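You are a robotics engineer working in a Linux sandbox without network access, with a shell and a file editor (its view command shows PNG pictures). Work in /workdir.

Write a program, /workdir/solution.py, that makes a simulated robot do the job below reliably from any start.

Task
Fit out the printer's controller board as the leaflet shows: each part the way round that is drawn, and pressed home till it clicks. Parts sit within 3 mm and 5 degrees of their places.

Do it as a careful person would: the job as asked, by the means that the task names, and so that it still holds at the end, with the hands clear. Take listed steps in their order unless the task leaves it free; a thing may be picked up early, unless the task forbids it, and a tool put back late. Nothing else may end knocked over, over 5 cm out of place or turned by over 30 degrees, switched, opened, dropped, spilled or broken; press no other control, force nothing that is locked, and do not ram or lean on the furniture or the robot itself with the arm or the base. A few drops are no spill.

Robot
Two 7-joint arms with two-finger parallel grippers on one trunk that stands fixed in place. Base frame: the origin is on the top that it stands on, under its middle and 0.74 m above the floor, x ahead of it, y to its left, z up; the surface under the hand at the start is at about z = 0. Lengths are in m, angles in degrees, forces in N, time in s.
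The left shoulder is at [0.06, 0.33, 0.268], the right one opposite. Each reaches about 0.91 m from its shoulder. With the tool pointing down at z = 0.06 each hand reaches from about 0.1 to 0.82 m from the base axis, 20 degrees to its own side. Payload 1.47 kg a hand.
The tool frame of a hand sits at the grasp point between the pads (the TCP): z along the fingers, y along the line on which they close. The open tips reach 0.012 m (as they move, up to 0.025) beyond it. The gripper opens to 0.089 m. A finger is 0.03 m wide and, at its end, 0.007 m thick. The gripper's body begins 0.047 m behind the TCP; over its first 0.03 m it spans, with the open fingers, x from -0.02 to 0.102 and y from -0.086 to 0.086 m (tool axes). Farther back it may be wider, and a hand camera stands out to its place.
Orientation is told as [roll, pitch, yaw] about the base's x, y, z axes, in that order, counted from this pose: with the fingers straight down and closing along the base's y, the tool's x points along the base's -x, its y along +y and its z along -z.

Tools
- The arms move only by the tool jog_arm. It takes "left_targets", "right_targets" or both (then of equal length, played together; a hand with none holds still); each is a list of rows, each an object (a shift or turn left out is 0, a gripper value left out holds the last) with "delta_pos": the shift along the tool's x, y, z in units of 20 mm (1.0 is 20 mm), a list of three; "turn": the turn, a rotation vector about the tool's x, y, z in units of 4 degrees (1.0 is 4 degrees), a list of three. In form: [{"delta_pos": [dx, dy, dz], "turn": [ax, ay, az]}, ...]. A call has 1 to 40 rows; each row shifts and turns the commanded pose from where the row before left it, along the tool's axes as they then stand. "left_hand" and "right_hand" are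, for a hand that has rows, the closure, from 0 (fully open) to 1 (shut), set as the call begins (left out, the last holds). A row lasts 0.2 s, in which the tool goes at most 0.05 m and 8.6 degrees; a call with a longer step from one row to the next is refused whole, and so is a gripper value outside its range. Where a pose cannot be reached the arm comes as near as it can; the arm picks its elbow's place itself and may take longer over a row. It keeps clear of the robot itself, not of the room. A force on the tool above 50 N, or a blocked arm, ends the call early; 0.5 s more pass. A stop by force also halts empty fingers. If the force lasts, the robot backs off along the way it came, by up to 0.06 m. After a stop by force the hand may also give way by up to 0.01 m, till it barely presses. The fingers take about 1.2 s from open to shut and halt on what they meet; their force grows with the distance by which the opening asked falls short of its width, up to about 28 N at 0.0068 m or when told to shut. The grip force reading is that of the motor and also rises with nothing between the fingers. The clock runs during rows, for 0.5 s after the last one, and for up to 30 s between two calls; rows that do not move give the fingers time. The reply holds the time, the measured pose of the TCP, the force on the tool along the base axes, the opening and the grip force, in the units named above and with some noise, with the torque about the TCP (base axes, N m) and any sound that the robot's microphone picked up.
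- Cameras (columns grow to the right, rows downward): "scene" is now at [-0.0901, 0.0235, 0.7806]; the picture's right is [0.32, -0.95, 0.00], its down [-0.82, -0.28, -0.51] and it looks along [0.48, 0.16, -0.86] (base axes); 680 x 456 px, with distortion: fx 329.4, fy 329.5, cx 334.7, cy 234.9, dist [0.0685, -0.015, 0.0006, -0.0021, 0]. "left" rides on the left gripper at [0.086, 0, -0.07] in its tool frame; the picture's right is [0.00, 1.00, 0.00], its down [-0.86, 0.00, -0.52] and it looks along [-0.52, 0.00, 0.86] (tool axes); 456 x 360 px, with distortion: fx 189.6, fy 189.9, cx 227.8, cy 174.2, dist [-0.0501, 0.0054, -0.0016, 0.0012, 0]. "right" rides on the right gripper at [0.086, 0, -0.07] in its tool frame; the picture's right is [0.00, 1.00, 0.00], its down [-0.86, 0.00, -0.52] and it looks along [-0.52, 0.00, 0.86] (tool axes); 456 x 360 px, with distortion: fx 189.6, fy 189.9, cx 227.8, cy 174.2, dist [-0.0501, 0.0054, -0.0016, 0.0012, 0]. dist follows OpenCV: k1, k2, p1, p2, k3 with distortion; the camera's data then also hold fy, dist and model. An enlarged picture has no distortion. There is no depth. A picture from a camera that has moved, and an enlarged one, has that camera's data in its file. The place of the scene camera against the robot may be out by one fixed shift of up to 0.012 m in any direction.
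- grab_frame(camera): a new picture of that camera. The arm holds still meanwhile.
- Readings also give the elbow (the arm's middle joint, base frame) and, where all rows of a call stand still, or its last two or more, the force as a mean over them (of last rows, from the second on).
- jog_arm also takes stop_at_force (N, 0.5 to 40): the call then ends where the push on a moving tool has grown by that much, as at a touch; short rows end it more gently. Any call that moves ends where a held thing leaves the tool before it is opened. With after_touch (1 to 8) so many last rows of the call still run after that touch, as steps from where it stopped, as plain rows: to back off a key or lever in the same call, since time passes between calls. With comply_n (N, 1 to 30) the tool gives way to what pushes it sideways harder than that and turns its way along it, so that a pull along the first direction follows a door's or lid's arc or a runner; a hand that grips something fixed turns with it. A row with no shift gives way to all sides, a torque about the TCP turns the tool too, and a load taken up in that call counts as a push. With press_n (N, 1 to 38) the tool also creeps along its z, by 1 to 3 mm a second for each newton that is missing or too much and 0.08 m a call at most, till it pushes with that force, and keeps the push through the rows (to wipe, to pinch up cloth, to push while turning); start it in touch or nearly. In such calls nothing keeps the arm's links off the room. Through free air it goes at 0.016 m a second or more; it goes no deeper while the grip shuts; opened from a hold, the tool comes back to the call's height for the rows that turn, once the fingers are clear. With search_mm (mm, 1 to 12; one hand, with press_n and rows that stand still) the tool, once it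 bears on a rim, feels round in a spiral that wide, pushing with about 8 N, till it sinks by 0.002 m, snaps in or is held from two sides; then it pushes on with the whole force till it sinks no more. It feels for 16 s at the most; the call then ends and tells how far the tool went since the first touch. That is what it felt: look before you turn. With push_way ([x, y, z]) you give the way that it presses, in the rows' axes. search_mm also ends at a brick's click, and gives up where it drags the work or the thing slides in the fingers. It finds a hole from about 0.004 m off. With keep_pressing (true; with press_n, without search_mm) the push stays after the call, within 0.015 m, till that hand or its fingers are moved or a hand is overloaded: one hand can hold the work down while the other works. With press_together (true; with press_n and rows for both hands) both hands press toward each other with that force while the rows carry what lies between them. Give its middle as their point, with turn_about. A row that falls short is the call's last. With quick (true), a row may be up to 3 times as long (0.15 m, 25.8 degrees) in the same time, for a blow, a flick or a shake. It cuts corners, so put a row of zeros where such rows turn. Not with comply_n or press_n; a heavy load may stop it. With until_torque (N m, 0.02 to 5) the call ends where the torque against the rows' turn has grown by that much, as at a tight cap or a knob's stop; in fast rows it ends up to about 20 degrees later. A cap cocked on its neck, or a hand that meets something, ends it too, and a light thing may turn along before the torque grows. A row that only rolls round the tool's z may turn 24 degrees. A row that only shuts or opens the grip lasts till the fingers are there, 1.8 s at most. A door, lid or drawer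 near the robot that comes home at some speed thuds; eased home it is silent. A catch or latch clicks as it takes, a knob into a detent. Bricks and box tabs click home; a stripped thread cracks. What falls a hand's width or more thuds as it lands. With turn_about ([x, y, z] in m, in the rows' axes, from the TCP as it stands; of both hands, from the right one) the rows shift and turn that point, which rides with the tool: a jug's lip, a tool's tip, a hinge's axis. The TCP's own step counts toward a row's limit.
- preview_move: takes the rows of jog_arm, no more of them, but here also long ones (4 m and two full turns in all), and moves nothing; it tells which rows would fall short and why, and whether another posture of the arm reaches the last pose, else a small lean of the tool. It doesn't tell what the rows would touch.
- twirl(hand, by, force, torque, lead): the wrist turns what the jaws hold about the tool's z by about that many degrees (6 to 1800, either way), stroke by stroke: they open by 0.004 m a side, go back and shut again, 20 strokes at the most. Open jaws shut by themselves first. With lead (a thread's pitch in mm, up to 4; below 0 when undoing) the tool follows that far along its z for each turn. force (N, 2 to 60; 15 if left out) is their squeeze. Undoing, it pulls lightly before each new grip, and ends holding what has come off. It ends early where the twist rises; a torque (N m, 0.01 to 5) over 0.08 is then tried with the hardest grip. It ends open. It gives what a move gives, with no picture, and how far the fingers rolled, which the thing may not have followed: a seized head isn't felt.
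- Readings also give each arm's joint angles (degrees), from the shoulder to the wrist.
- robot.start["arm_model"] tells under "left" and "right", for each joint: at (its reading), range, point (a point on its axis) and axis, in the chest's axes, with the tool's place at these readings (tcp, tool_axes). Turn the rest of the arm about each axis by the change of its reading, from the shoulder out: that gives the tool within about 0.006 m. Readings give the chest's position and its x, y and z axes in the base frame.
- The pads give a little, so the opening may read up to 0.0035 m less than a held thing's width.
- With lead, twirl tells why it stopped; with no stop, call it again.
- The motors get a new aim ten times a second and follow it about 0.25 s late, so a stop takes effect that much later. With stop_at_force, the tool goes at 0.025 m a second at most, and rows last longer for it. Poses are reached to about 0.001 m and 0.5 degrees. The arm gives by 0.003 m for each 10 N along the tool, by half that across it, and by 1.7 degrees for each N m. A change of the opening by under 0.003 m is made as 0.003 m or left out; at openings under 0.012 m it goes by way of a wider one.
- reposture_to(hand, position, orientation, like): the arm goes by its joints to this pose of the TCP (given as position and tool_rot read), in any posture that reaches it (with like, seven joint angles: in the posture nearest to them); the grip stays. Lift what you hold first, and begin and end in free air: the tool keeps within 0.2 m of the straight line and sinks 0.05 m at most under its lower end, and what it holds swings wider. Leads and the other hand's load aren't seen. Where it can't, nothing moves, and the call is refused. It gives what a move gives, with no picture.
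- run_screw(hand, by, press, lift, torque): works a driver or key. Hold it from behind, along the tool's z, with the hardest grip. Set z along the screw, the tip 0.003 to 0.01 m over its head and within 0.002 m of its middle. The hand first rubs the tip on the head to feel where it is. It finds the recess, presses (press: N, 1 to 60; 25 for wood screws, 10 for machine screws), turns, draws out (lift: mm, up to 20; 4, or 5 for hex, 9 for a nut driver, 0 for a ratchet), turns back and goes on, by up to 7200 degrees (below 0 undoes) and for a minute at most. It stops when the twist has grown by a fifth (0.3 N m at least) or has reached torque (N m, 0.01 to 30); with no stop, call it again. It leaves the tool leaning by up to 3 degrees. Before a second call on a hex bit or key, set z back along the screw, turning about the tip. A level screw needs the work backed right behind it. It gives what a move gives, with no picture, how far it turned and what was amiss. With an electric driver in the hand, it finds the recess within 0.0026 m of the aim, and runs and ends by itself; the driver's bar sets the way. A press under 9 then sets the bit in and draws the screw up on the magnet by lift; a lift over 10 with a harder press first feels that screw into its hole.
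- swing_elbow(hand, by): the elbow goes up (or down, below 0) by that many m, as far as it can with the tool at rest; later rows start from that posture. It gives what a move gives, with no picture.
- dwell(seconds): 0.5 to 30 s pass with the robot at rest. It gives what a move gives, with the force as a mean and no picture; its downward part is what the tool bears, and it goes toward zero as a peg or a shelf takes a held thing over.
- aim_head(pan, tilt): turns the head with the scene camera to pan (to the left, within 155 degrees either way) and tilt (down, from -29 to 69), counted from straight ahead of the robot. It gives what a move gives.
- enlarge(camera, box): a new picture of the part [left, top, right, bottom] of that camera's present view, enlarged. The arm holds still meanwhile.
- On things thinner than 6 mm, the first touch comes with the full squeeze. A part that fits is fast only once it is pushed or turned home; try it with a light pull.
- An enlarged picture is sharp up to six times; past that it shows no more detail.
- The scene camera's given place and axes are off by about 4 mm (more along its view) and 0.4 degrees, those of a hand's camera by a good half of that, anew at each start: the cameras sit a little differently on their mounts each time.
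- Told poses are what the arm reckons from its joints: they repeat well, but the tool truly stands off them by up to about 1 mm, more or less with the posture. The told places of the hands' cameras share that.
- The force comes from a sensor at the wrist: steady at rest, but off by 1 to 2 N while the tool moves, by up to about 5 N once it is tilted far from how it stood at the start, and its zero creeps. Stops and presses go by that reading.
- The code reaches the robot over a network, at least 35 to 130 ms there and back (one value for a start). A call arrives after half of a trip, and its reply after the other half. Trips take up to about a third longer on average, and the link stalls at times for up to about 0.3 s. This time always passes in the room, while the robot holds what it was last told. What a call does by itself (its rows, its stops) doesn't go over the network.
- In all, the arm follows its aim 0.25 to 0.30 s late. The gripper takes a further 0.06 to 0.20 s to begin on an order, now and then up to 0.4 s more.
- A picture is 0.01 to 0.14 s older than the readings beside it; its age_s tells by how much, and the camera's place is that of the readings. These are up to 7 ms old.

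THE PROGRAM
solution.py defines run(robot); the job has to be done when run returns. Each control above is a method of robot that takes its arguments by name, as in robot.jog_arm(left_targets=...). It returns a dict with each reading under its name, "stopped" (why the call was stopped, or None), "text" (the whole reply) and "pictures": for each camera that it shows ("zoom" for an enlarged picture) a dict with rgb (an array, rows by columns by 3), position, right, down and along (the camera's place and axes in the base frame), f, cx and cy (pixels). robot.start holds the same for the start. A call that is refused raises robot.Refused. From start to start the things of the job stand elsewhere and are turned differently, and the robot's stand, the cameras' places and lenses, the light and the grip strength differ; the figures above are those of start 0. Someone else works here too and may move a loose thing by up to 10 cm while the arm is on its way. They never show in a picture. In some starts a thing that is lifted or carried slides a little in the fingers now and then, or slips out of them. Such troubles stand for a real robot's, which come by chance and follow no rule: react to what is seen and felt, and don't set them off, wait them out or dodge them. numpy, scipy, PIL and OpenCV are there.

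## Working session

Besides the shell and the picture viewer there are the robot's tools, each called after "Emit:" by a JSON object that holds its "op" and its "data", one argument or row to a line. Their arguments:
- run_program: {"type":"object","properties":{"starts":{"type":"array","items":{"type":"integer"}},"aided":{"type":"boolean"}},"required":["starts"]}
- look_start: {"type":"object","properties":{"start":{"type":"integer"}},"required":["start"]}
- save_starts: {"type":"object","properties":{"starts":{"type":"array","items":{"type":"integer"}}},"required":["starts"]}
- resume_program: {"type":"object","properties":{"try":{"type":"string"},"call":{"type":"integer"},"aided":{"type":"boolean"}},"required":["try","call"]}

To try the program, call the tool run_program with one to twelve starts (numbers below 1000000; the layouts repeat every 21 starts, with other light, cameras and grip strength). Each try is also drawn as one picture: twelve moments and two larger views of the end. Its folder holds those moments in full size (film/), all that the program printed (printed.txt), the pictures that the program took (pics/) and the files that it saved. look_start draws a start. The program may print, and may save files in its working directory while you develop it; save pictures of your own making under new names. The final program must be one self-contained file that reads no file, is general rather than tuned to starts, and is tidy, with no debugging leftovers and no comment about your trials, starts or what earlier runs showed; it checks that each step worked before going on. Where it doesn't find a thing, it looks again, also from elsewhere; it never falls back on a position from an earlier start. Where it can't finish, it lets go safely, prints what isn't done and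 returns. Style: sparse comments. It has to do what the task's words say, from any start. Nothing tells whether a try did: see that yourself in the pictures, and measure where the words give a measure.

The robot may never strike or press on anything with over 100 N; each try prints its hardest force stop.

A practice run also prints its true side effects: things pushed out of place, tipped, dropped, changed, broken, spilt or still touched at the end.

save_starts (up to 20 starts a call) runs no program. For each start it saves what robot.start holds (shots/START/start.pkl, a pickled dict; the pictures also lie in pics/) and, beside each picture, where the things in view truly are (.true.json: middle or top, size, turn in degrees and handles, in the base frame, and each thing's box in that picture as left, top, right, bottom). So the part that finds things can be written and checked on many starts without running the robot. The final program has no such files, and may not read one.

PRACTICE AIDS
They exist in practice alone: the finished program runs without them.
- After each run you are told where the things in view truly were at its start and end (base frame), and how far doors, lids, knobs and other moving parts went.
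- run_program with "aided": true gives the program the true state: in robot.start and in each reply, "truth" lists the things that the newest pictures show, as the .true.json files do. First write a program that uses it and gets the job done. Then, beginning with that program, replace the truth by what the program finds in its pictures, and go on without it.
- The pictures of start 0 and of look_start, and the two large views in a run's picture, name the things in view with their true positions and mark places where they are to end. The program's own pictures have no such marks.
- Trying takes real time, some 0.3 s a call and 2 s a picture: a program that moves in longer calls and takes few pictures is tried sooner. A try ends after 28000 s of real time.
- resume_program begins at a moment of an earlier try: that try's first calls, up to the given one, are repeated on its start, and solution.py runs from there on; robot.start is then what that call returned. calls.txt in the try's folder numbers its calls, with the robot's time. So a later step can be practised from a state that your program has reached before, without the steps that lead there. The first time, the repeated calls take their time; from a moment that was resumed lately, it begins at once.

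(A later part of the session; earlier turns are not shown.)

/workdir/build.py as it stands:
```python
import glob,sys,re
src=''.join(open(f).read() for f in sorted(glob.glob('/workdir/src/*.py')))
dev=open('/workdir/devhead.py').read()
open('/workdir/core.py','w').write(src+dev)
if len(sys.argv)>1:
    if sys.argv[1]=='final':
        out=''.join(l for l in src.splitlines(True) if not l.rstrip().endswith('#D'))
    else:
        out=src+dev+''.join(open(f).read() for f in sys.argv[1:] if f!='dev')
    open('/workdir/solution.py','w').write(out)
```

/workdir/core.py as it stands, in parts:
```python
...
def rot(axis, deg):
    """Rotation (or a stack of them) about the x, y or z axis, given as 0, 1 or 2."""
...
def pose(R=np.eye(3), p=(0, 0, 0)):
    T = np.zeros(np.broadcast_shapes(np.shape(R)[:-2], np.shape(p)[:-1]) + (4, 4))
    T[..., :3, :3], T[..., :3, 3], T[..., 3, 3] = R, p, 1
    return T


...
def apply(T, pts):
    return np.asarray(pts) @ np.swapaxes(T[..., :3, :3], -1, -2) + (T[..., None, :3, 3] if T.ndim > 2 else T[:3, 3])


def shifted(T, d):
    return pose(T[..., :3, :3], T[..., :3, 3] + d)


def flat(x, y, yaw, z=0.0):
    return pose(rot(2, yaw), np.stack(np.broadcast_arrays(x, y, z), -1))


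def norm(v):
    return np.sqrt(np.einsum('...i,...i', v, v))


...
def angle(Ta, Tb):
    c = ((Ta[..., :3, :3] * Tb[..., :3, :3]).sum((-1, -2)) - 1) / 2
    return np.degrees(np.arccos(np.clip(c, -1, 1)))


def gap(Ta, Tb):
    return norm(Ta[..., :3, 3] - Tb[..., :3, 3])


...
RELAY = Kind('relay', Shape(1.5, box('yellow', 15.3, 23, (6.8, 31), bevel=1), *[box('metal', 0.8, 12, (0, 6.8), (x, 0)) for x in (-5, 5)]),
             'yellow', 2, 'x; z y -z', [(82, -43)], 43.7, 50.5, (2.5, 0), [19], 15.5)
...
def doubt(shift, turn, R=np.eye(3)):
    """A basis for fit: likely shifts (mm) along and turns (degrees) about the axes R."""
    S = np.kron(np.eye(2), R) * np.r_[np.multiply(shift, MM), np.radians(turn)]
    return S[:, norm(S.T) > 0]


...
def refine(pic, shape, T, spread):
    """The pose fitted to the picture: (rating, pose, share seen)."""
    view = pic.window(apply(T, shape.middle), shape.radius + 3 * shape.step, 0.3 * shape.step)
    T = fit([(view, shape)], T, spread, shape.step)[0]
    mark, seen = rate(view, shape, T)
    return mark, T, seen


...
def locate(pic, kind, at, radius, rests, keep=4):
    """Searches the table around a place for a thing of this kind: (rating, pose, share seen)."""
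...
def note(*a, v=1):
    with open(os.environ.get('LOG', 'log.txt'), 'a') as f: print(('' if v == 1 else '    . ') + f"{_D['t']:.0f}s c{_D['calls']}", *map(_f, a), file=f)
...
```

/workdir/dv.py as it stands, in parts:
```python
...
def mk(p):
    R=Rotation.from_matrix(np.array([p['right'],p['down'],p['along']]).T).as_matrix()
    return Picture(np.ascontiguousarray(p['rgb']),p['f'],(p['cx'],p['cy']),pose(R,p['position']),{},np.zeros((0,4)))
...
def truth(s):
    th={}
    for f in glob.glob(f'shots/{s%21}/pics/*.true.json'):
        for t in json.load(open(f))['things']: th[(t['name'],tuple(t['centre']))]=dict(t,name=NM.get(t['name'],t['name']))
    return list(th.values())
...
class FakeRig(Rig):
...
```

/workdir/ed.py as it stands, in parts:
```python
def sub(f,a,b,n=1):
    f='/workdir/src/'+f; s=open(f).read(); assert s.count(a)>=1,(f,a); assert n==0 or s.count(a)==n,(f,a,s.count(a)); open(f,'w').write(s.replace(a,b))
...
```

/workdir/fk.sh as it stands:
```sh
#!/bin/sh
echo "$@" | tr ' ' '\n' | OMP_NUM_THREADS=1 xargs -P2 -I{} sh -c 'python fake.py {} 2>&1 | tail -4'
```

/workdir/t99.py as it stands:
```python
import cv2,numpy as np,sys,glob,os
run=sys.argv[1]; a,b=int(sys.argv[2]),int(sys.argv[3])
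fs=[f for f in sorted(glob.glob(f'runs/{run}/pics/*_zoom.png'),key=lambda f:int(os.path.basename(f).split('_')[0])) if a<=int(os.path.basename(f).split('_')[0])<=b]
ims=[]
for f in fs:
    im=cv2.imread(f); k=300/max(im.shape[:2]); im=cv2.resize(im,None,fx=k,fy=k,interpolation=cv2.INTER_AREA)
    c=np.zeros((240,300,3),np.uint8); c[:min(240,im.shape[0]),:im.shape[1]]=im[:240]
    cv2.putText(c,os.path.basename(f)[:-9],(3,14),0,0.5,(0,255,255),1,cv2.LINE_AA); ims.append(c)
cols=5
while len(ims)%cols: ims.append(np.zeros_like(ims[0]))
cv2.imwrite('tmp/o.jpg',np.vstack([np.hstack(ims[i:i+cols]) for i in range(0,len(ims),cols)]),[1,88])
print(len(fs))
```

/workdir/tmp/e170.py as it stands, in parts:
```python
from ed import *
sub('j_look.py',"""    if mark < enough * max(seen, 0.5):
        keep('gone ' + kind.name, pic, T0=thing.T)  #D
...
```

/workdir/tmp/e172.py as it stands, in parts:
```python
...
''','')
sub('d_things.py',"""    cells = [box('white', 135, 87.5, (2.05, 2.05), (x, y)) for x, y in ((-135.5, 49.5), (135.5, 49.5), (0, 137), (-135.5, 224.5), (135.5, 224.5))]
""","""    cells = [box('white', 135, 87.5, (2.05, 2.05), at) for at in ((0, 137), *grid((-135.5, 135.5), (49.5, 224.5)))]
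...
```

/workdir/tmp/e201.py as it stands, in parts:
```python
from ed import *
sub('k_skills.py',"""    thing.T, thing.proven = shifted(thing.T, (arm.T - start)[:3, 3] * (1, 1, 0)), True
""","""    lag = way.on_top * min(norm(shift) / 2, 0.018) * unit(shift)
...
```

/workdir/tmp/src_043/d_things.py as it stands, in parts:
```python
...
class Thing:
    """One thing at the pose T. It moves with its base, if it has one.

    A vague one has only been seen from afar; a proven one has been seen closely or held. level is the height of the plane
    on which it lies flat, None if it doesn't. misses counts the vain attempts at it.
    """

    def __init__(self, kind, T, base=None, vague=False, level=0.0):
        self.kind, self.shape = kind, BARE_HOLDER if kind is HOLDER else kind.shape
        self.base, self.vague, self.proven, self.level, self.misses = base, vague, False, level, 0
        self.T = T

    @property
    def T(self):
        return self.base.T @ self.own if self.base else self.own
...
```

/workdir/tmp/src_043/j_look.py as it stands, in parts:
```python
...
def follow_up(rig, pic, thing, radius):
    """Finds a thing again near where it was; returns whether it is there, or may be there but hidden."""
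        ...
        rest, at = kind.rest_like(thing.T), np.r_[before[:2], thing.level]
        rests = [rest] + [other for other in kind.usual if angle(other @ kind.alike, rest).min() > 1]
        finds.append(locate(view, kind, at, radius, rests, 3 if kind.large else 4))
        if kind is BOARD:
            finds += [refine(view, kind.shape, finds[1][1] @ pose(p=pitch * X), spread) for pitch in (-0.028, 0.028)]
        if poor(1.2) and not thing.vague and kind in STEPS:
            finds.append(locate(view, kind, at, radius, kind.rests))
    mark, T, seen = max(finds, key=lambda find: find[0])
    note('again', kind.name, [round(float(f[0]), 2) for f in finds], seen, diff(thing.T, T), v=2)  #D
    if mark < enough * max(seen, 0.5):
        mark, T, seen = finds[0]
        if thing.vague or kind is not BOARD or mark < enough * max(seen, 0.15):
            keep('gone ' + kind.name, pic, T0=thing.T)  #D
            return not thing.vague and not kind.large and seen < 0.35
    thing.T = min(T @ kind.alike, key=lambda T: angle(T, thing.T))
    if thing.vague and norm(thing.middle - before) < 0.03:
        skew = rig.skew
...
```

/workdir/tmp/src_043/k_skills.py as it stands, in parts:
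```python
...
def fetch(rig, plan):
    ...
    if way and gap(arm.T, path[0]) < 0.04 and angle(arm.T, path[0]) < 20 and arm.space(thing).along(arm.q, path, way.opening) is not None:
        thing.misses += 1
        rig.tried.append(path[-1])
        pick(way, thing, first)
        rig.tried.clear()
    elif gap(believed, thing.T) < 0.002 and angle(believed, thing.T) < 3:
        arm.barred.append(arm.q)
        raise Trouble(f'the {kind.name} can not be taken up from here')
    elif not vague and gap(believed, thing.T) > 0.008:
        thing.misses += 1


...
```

View /workdir/tmp/o.jpg

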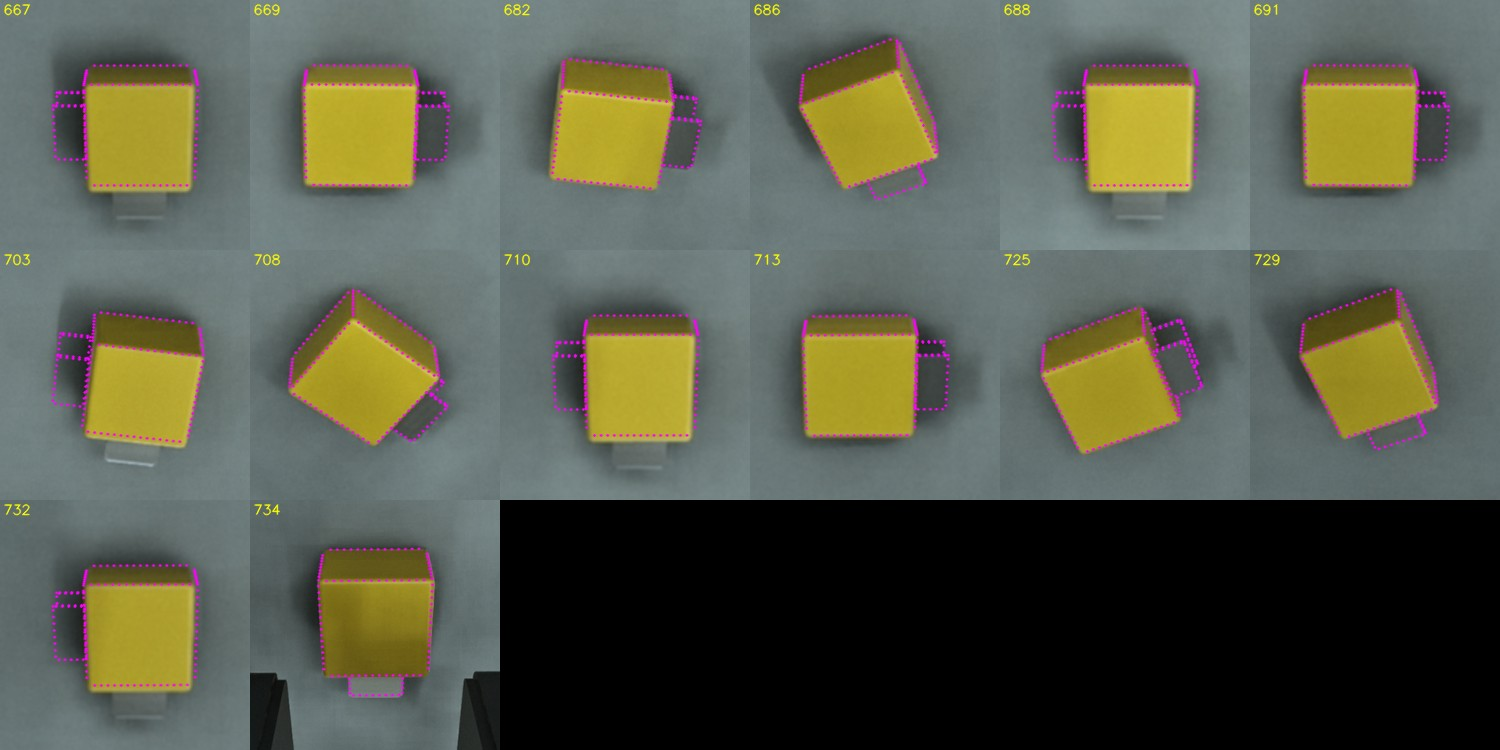

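```bash
cd /workdir && cat > t102.py <<'E'
from dv import *
import sys
def meta(f): return json.load(open(f))
def load(f):
    d=json.load(open(f)); d['rgb']=cv2.imread(f[:-5]+'.png')[...,::-1]; return mk(d)
out=[]
for d in sorted(glob.glob(f'runs/{sys.argv[1]}_start*')):
    s=int(d.split('start')[1]); tr=[t for t in truth(s) if t['name']=='relay']
    if not tr: continue
    at=np.array([*tr[0]['centre'][:2],0]); yaw=tr[0]['yaw']%360
    line=[]
    for f in sorted(glob.glob(d+'/pics/*_zoom.json'),key=lambda f:int(os.path.basename(f).split('_')[0])):
        m=meta(f); v=at+0.008*Z-m['position']; z=v@m['along']
        if not 0.05<z<0.3: continue
        u=np.array([v@m['right'],v@m['down']])/z*m['f']+(m['cx'],m['cy'])
        if norm(u-(228,180))*z/m['f']>0.013: continue
        pic=load(f)
        mark,T,seen=locate(pic,RELAY,at,0.012,RELAY.usual,4)
        if mark<0.9: continue
        c=apply(T,0.0189*Z); res=[]
        for k in range(4):
            mk_,Tk,_=refine(pic,RELAY.shape,pose(rot(2,90*k),c)@shifted(T,-c),doubt((5,5,0.7),(0.5,0.5,10)))
            res.append((int(round(((np.degrees(np.arctan2(-Tk[1,2],-Tk[0,2]))-yaw)%360)/90))%4,mk_))
        r=dict(res)
        if len(r)==4: line.append('%s(z%.2f) %.2f: %+.2f %+.2f %+.2f'%(os.path.basename(f)[:-10],z,r[0],r[0]-r[1],r[0]-r[2],r[0]-r[3]))
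    print(s,' | '.join(line[:4]),flush=True)
E
(OMP_NUM_THREADS=1 timeout 560 python t102.py 043 > tmp/a.txt; OMP_NUM_THREADS=1 timeout 300 python t102.py 035 >> tmp/a.txt) & OMP_NUM_THREADS=1 timeout 560 python t102.py 036 > tmp/b.txt; wait; cat tmp/a.txt tmp/b.txt
```

```text
112 564(z0.22) 1.55: +0.48 +0.37 +0.42
113 494(z0.21) 1.44: +0.10 +0.27 +0.14 | 497(z0.21) 1.48: +0.18 +0.26 +0.17 | 499(z0.14) 1.38: +0.31 +0.25 +0.21
114 590(z0.20) 1.56: +0.27 +0.32 +0.27 | 592(z0.13) 1.33: +0.14 +0.32 +0.15
115 618(z0.20) 1.47: +0.14 +0.29 +0.23 | 621(z0.13) 0.93: -0.30 +0.24 -0.08
116 982(z0.22) 1.57: +0.19 +0.44 +0.25 | 984(z0.14) 1.37: +0.20 +0.39 +0.26
117 630(z0.20) 1.42: +0.17 +0.12 +0.07 | 632(z0.13) 1.50: +0.32 +0.33 +0.23
118 748(z0.20) 1.50: +0.14 +0.25 +0.18 | 750(z0.13) 1.51: +0.19 +0.33 +0.31
119 537(z0.22) 1.70: +0.43 +0.16 +0.61 | 539(z0.20) 1.54: +0.22 +0.20 +0.35 | 541(z0.13) 1.52: +0.27 +0.33 +0.34
120 548(z0.22) 1.50: +0.45 +0.36 +0.44 | 550(z0.15) 1.11: +0.37 +0.27 +0.31
121 571(z0.20) 1.60: +0.25 +0.33 +0.35 | 573(z0.13) 1.55: +0.43 +0.37 +0.46
122 540(z0.20) 1.59: +0.14 +0.34 +0.20 | 542(z0.13) 1.59: +0.25 +0.37 +0.32
123 667(z0.20) 1.37: +0.09 +0.08 -0.04 | 669(z0.20) 1.70: +0.65 +0.23 +0.48 | 682(z0.22) 1.63: +0.61 +0.09 +0.37 | 686(z0.22) 1.57: +0.29 +0.20 +0.15
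42 736(z0.22) 1.48: +0.38 +0.37 +0.35 | 738(z0.15) 1.42: +0.54 +0.22 +0.40
47 494(z0.21) 1.40: +0.12 +0.14 +0.04 | 496(z0.13) 1.58: +0.47 +0.43 +0.31
50 491(z0.21) 1.56: +0.20 +0.28 +0.28 | 495(z0.21) 1.53: +0.24 +0.27 +0.28 | 497(z0.14) 1.48: +0.28 +0.36 +0.32
52 620(z0.20) 1.57: +0.24 +0.29 +0.33 | 622(z0.13) 1.49: +0.28 +0.37 +0.38
53 647(z0.22) 1.47: +0.18 +0.37 +0.29 | 649(z0.14) 1.33: +0.26 +0.34 +0.19
56 796(z0.20) 1.55: +0.26 +0.19 +0.36 | 798(z0.13) 1.57: +0.33 +0.35 +0.42
57 581(z0.22) 1.48: +0.51 +0.39 +0.34 | 583(z0.15) 1.51: +0.68 +0.32 +0.53
58 705(z0.21) 1.61: +0.26 +0.33 +0.27 | 707(z0.13) 1.55: +0.12 +0.39 +0.26
59 489(z0.20) 1.57: +0.27 +0.30 +0.26 | 491(z0.13) 1.51: +0.24 +0.36 +0.35
60 628(z0.20) 1.46: +0.13 +0.15 +0.01 | 630(z0.13) 1.36: +0.02 +0.32 -0.02
61 554(z0.22) 1.50: +0.50 +0.36 +0.34 | 556(z0.15) 1.41: +0.44 +0.27 +0.43
100 
101 501(z0.20) 1.62: +0.23 +0.35 +0.34 | 503(z0.13) 1.60: +0.36 +0.41 +0.41
102 622(z0.20) 1.45: +0.18 +0.16 +0.07 | 624(z0.20) 1.65: +0.62 +0.18 +0.43 | 626(z0.20) 1.42: +0.17 +0.17 +0.07 | 628(z0.13) 1.45: +0.36 +0.34 +0.27
103 683(z0.22) 1.51: +0.55 +0.39 +0.34 | 685(z0.15) 1.30: +0.42 +0.35 +0.38
105 586(z0.22) 1.46: +0.37 +0.30 +0.32 | 588(z0.15) 1.37: +0.50 +0.16 +0.36
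106 621(z0.22) 1.55: +0.59 +0.42 +0.46 | 623(z0.15) 1.43: +0.48 +0.38 +0.56
107 530(z0.20) 1.52: +0.24 +0.22 +0.17 | 532(z0.13) 1.57: +0.24 +0.38 +0.20
108 1138(z0.20) 1.47: +0.22 +0.25 +0.09 | 1140(z0.13) 1.58: +0.37 +0.33 +0.25
109 585(z0.22) 1.47: +0.52 +0.41 +0.45 | 587(z0.15) 1.45: +0.57 +0.58 +0.60
110 539(z0.20) 1.39: +0.11 +0.16 +0.08 | 541(z0.13) 1.35: +0.23 +0.43 +0.06
111 586(z0.22) 1.47: +0.37 +0.31 +0.41 | 588(z0.15) 1.40: +0.52 +0.22 +0.54
```

```bash
cd /workdir && cat > tmp/e202.py <<'E'
from ed import *
sub('j_look.py',"""    note('again', kind.name,""","""    if kind is RELAY and not thing.astray and angle(T @ kind.alike, finds[0][1]).min() > 45:
        # Its shadow can pass for its blades, so each change of mind needs better grounds than the one before.
        if mark - finds[0][0] < thing.grounds:
            mark, T, seen = finds[0]
        else:
            thing.grounds = min(mark - finds[0][0], 0.25)
    note('again', kind.name,""")
sub('d_things.py',"""        self.T = T

    @property
    def T(self):""","""        self.T, self.grounds = T, 0.0

    @property
    def T(self):""")
sub('d_things.py',"""misses counts the vain attempts at it.
""","""misses counts the vain attempts at it. grounds is the lead by which its pose
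    won over one that looks much the same.
""")
sub('k_skills.py',"""    elif not vague and gap(believed, thing.T) > 0.008:
        thing.misses += 1""","""    elif not vague and gap(believed, thing.T) > 0.008:
        thing.misses += 0.5 if kind is RELAY else 1""")
E
PYTHONPATH=$PYTHONPATH:. python tmp/e202.py && python build.py && cat > t103.py <<'E'
from dv import *
def load(run,n):
    f=f'runs/{run}/pics/{n:03d}_zoom.json'; d=json.load(open(f)); d['rgb']=cv2.imread(f[:-5]+'.png')[...,::-1]; return mk(d)
for run,s,seqs in (('043_start123',123,[(667,669,688),(688,691,710),(710,713,732),(669,688,710)]),('036_start102',102,[(622,624,626)])):
    tr=[t for t in truth(s) if t['name']=='relay'][0]
    for seq in seqs:
      for vague in (True,False):
        for k in range(4):
            rig=FakeRig(); rig.skews=[]
            T=flat(*tr['centre'][:2],0)@RELAY.usual[0]; d=np.degrees(np.arctan2(-T[1,2],-T[0,2]))
            th=Thing(RELAY,flat(*tr['centre'][:2],tr['yaw']-d+90*k)@RELAY.usual[0],vague=vague); rig.things=[th]; out=[]
            for n in seq:
                ok=follow_up(rig,load(run,n),th,0.03)
                out.append('%d%s(%.2f)'%(round((np.degrees(np.arctan2(-th.T[1,2],-th.T[0,2]))-tr['yaw'])%360/90)%4,'' if ok else '!',th.grounds))
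            print(s,seq,'vague' if vague else 'close',k,'->',*out,flush=True)
E
OMP_NUM_THREADS=1 timeout 560 python t103.py
```

```text
123 (667, 669, 688) vague 0 -> 0(0.00) 0(0.00) 3(0.04)
123 (667, 669, 688) vague 1 -> 3(0.16) 0(0.25) 0(0.25)
123 (667, 669, 688) vague 2 -> 3(0.25) 0(0.25) 0(0.25)
123 (667, 669, 688) vague 3 -> 3(0.00) 0(0.25) 0(0.25)
123 (667, 669, 688) close 0 -> 0(0.00) 0(0.00) 3(0.04)
123 (667, 669, 688) close 1 -> 3(0.16) 0(0.25) 0(0.25)
123 (667, 669, 688) close 2 -> 3(0.25) 0(0.25) 0(0.25)
123 (667, 669, 688) close 3 -> 3(0.00) 0(0.25) 0(0.25)
123 (688, 691, 710) vague 0 -> 3(0.08) 0(0.25) 0(0.25)
123 (688, 691, 710) vague 1 -> 3(0.22) 0(0.25) 0(0.25)
123 (688, 691, 710) vague 2 -> 3(0.25) 0(0.25) 0(0.25)
123 (688, 691, 710) vague 3 -> 3(0.00) 0(0.25) 0(0.25)
123 (688, 691, 710) close 0 -> 3(0.08) 0(0.25) 0(0.25)
123 (688, 691, 710) close 1 -> 3(0.22) 0(0.25) 0(0.25)
123 (688, 691, 710) close 2 -> 3(0.25) 0(0.25) 0(0.25)
123 (688, 691, 710) close 3 -> 3(0.00) 0(0.25) 0(0.25)
123 (710, 713, 732) vague 0 -> 0(0.00) 0(0.00) 3(0.00)
123 (710, 713, 732) vague 1 -> 3(0.17) 0(0.25) 0(0.25)
123 (710, 713, 732) vague 2 -> 3(0.25) 0(0.25) 0(0.25)
123 (710, 713, 732) vague 3 -> 3(0.00) 0(0.25) 0(0.25)
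123 (710, 713, 732) close 0 -> 0(0.00) 0(0.00) 3(0.00)
123 (710, 713, 732) close 1 -> 3(0.17) 0(0.25) 0(0.25)
123 (710, 713, 732) close 2 -> 3(0.25) 0(0.25) 0(0.25)
123 (710, 713, 732) close 3 -> 3(0.00) 0(0.25) 0(0.25)
123 (669, 688, 710) vague 0 -> 0(0.00) 3(0.04) 3(0.04)
123 (669, 688, 710) vague 1 -> 0(0.25) 0(0.25) 0(0.25)
123 (669, 688, 710) vague 2 -> 0(0.23) 0(0.23) 0(0.23)
123 (669, 688, 710) vague 3 -> 0(0.25) 0(0.25) 0(0.25)
123 (669, 688, 710) close 0 -> 0(0.00) 3(0.04) 3(0.04)
123 (669, 688, 710) close 1 -> 0(0.25) 0(0.25) 0(0.25)
123 (669, 688, 710) close 2 -> 0(0.23) 0(0.23) 0(0.23)
123 (669, 688, 710) close 3 -> 0(0.25) 0(0.25) 0(0.25)
102 (622, 624, 626) vague 0 -> 0(0.00) 0(0.00) 0(0.00)
102 (622, 624, 626) vague 1 -> 0(0.16) 0(0.16) 0(0.16)
102 (622, 624, 626) vague 2 -> 0(0.17) 0(0.17) 0(0.17)
102 (622, 624, 626) vague 3 -> 0(0.04) 0(0.04) 0(0.04)
102 (622, 624, 626) close 0 -> 0(0.00) 0(0.00) 0(0.00)
102 (622, 624, 626) close 1 -> 0(0.16) 0(0.16) 0(0.16)
102 (622, 624, 626) close 2 -> 0(0.17) 0(0.17) 0(0.17)
102 (622, 624, 626) close 3 -> 0(0.04) 0(0.04) 0(0.04)
```

```bash
cd /workdir && for s in $(seq 112 123); do echo -n "$s: "; awk '{d=$2-t; t=$2; if ($4=="aim_head") printf "H%s ",$1; else if ($4=="dwell") printf "DROP%s ",$1; else if (d>15) printf "(%s) ",$1} END {print "end",$1}' runs/043_start$s/calls.txt; done
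```

```text
112: H12 (22) (536) end 798
113: H12 (22) (594) end 774
114: H12 (22) (342) (413) (696) end 797
115: H12 (22) DROP298 (307) DROP344 (357) end 839
116: H12 (22) DROP183 (193) DROP381 (391) DROP415 (425) (432) (457) (485) (514) (549) H566 (584) (615) (624) end 1167
117: H12 (22) (164) end 829
118: H12 (22) (288) DROP322 (332) DROP905 end 960
119: H12 (22) end 787
120: H12 (22) (236) end 733
121: H12 (22) (173) DROP601 (612) DROP805 H847 end 896
122: H12 (22) (220) end 771
123: H12 (22) (244) (439) (623) (644) (665) end 911
```

```bash
cd /workdir && python - <<'E'
import glob,os
ns=sorted(int(os.path.basename(f).split('_')[0]) for f in glob.glob('runs/043_start116/pics/*_zoom.png'))
cs=[int(l.split()[0]) for l in open('runs/043_start116/calls.txt') if 'enlarge' in l]
print([(c,n) for c,n in zip(cs,ns) if 405<c<660][::4])
E
python t99.py 043_start116 450 575
```

```text
[(407, 451), (420, 465), (424, 469), (435, 481), (452, 499), (456, 503), (469, 517), (480, 528), (484, 532), (499, 548), (509, 558), (513, 562), (534, 584), (544, 594), (548, 599), (563, 615), (570, 622), (574, 626), (580, 632), (586, 638), (595, 648), (610, 663), (614, 667), (639, 693), (656, 716)]
46
```

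View /workdir/tmp/o.jpg

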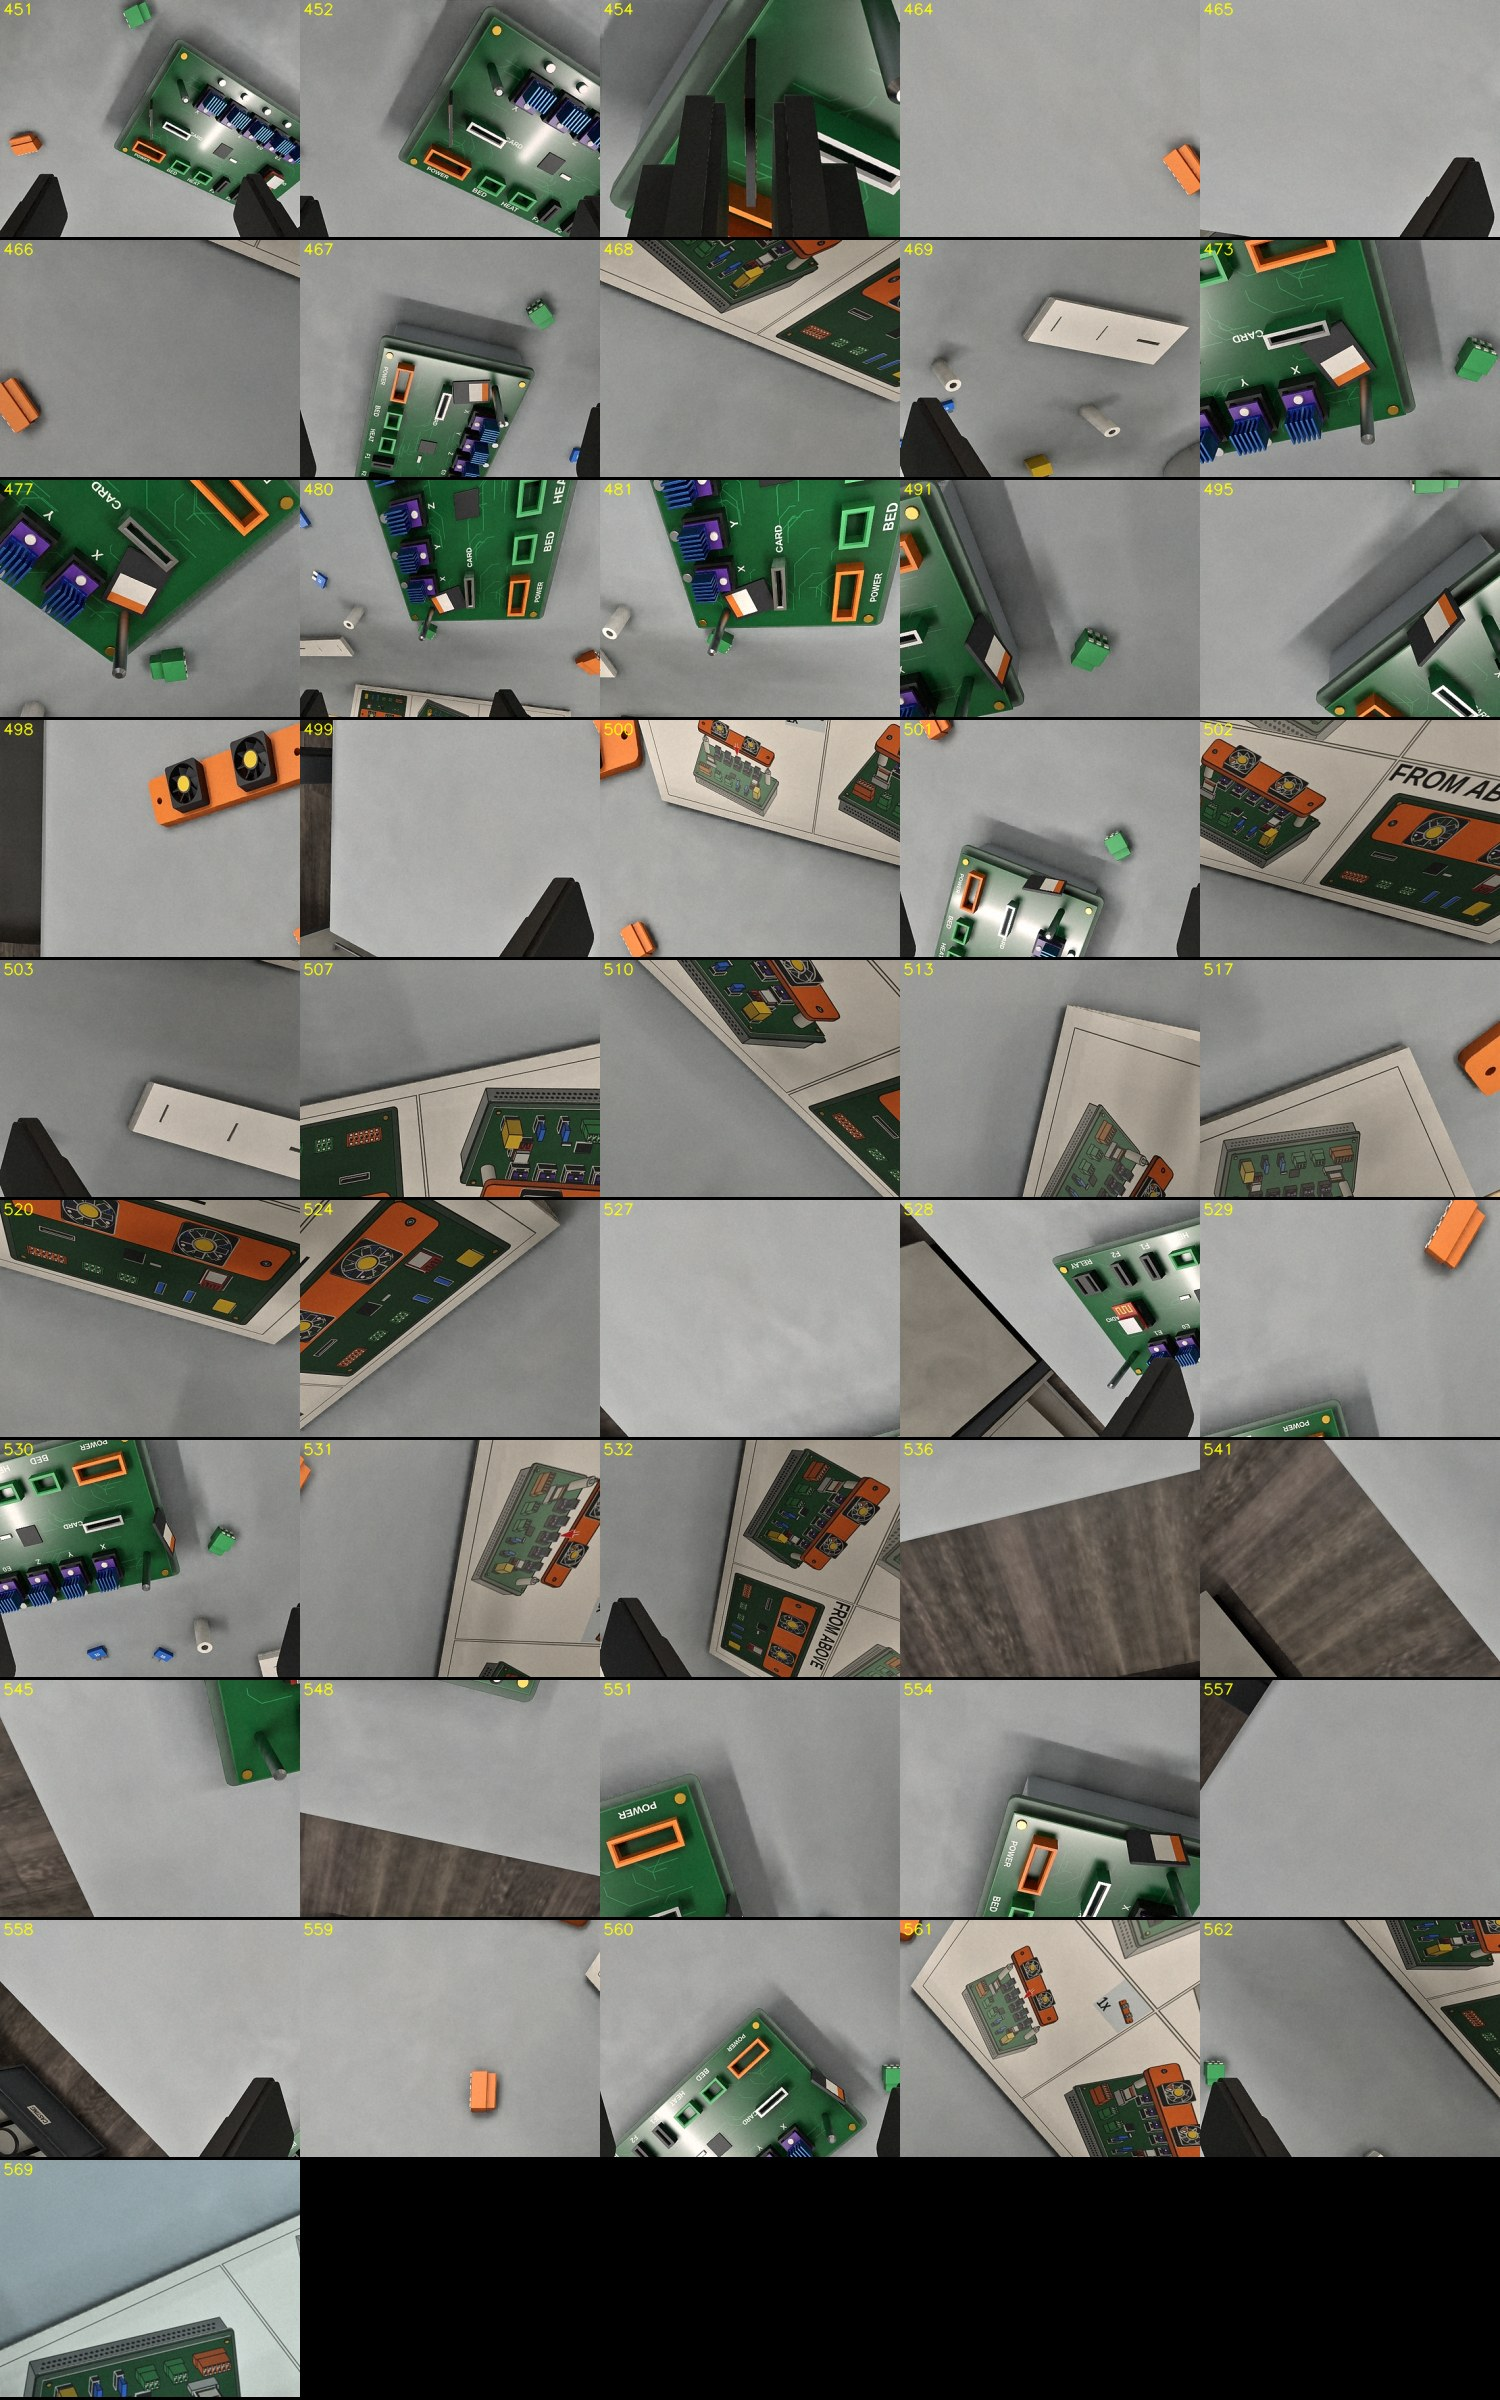

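```bash
cd /workdir && python build.py final && python -m py_compile solution.py && python tmp/unused.py; grep -n "note(\|keep(\|show(\|_D\b\|#D\|open(\|pickle\|truth" solution.py; diff tmp/solution_043.py solution.py; awk 'length>150' solution.py | wc -l; cp solution.py tmp/solution_044.py; rm -rf tmp/src_044; cp -r src tmp/src_044; (OMP_NUM_THREADS=1 timeout 400 ./fk.sh 18 2>&1 | tail -5)
```

```text
425c425,426
<     on which it lies flat, None if it doesn't. misses counts the vain attempts at it.
---
>     on which it lies flat, None if it doesn't. misses counts the vain attempts at it. grounds is the lead by which its pose
>     won over one that looks much the same.
431c432
<         self.T = T
---
>         self.T, self.grounds = T, 0.0
2018a2020,2025
>     if kind is RELAY and not thing.astray and angle(T @ kind.alike, finds[0][1]).min() > 45:
>         # Its shadow can pass for its blades, so each change of mind needs better grounds than the one before.
>         if mark - finds[0][0] < thing.grounds:
>             mark, T, seen = finds[0]
>         else:
>             thing.grounds = min(mark - finds[0][0], 0.25)
2256c2263
<         thing.misses += 1
---
>         thing.misses += 0.5 if kind is RELAY else 1
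0
18 driv 46/2 driv 57/1 driv 49/1 driv 48/1 driv 84/2 radi 31/1 card 35/1 narr 49/1 narr 80/3 wide 78/3 rela 48/2 fuse 48/2 fuse 46/2 pill 41/1 pill 44/2 fan  35/0 T 821 lay 3 trouble 1 follow 0 zmax 0.30 bent 9
18 RISK leaflet 0.1% feet 0.3% carry 100s meet [0.33 0.12 0.13] z>.16: 1 of 11
```

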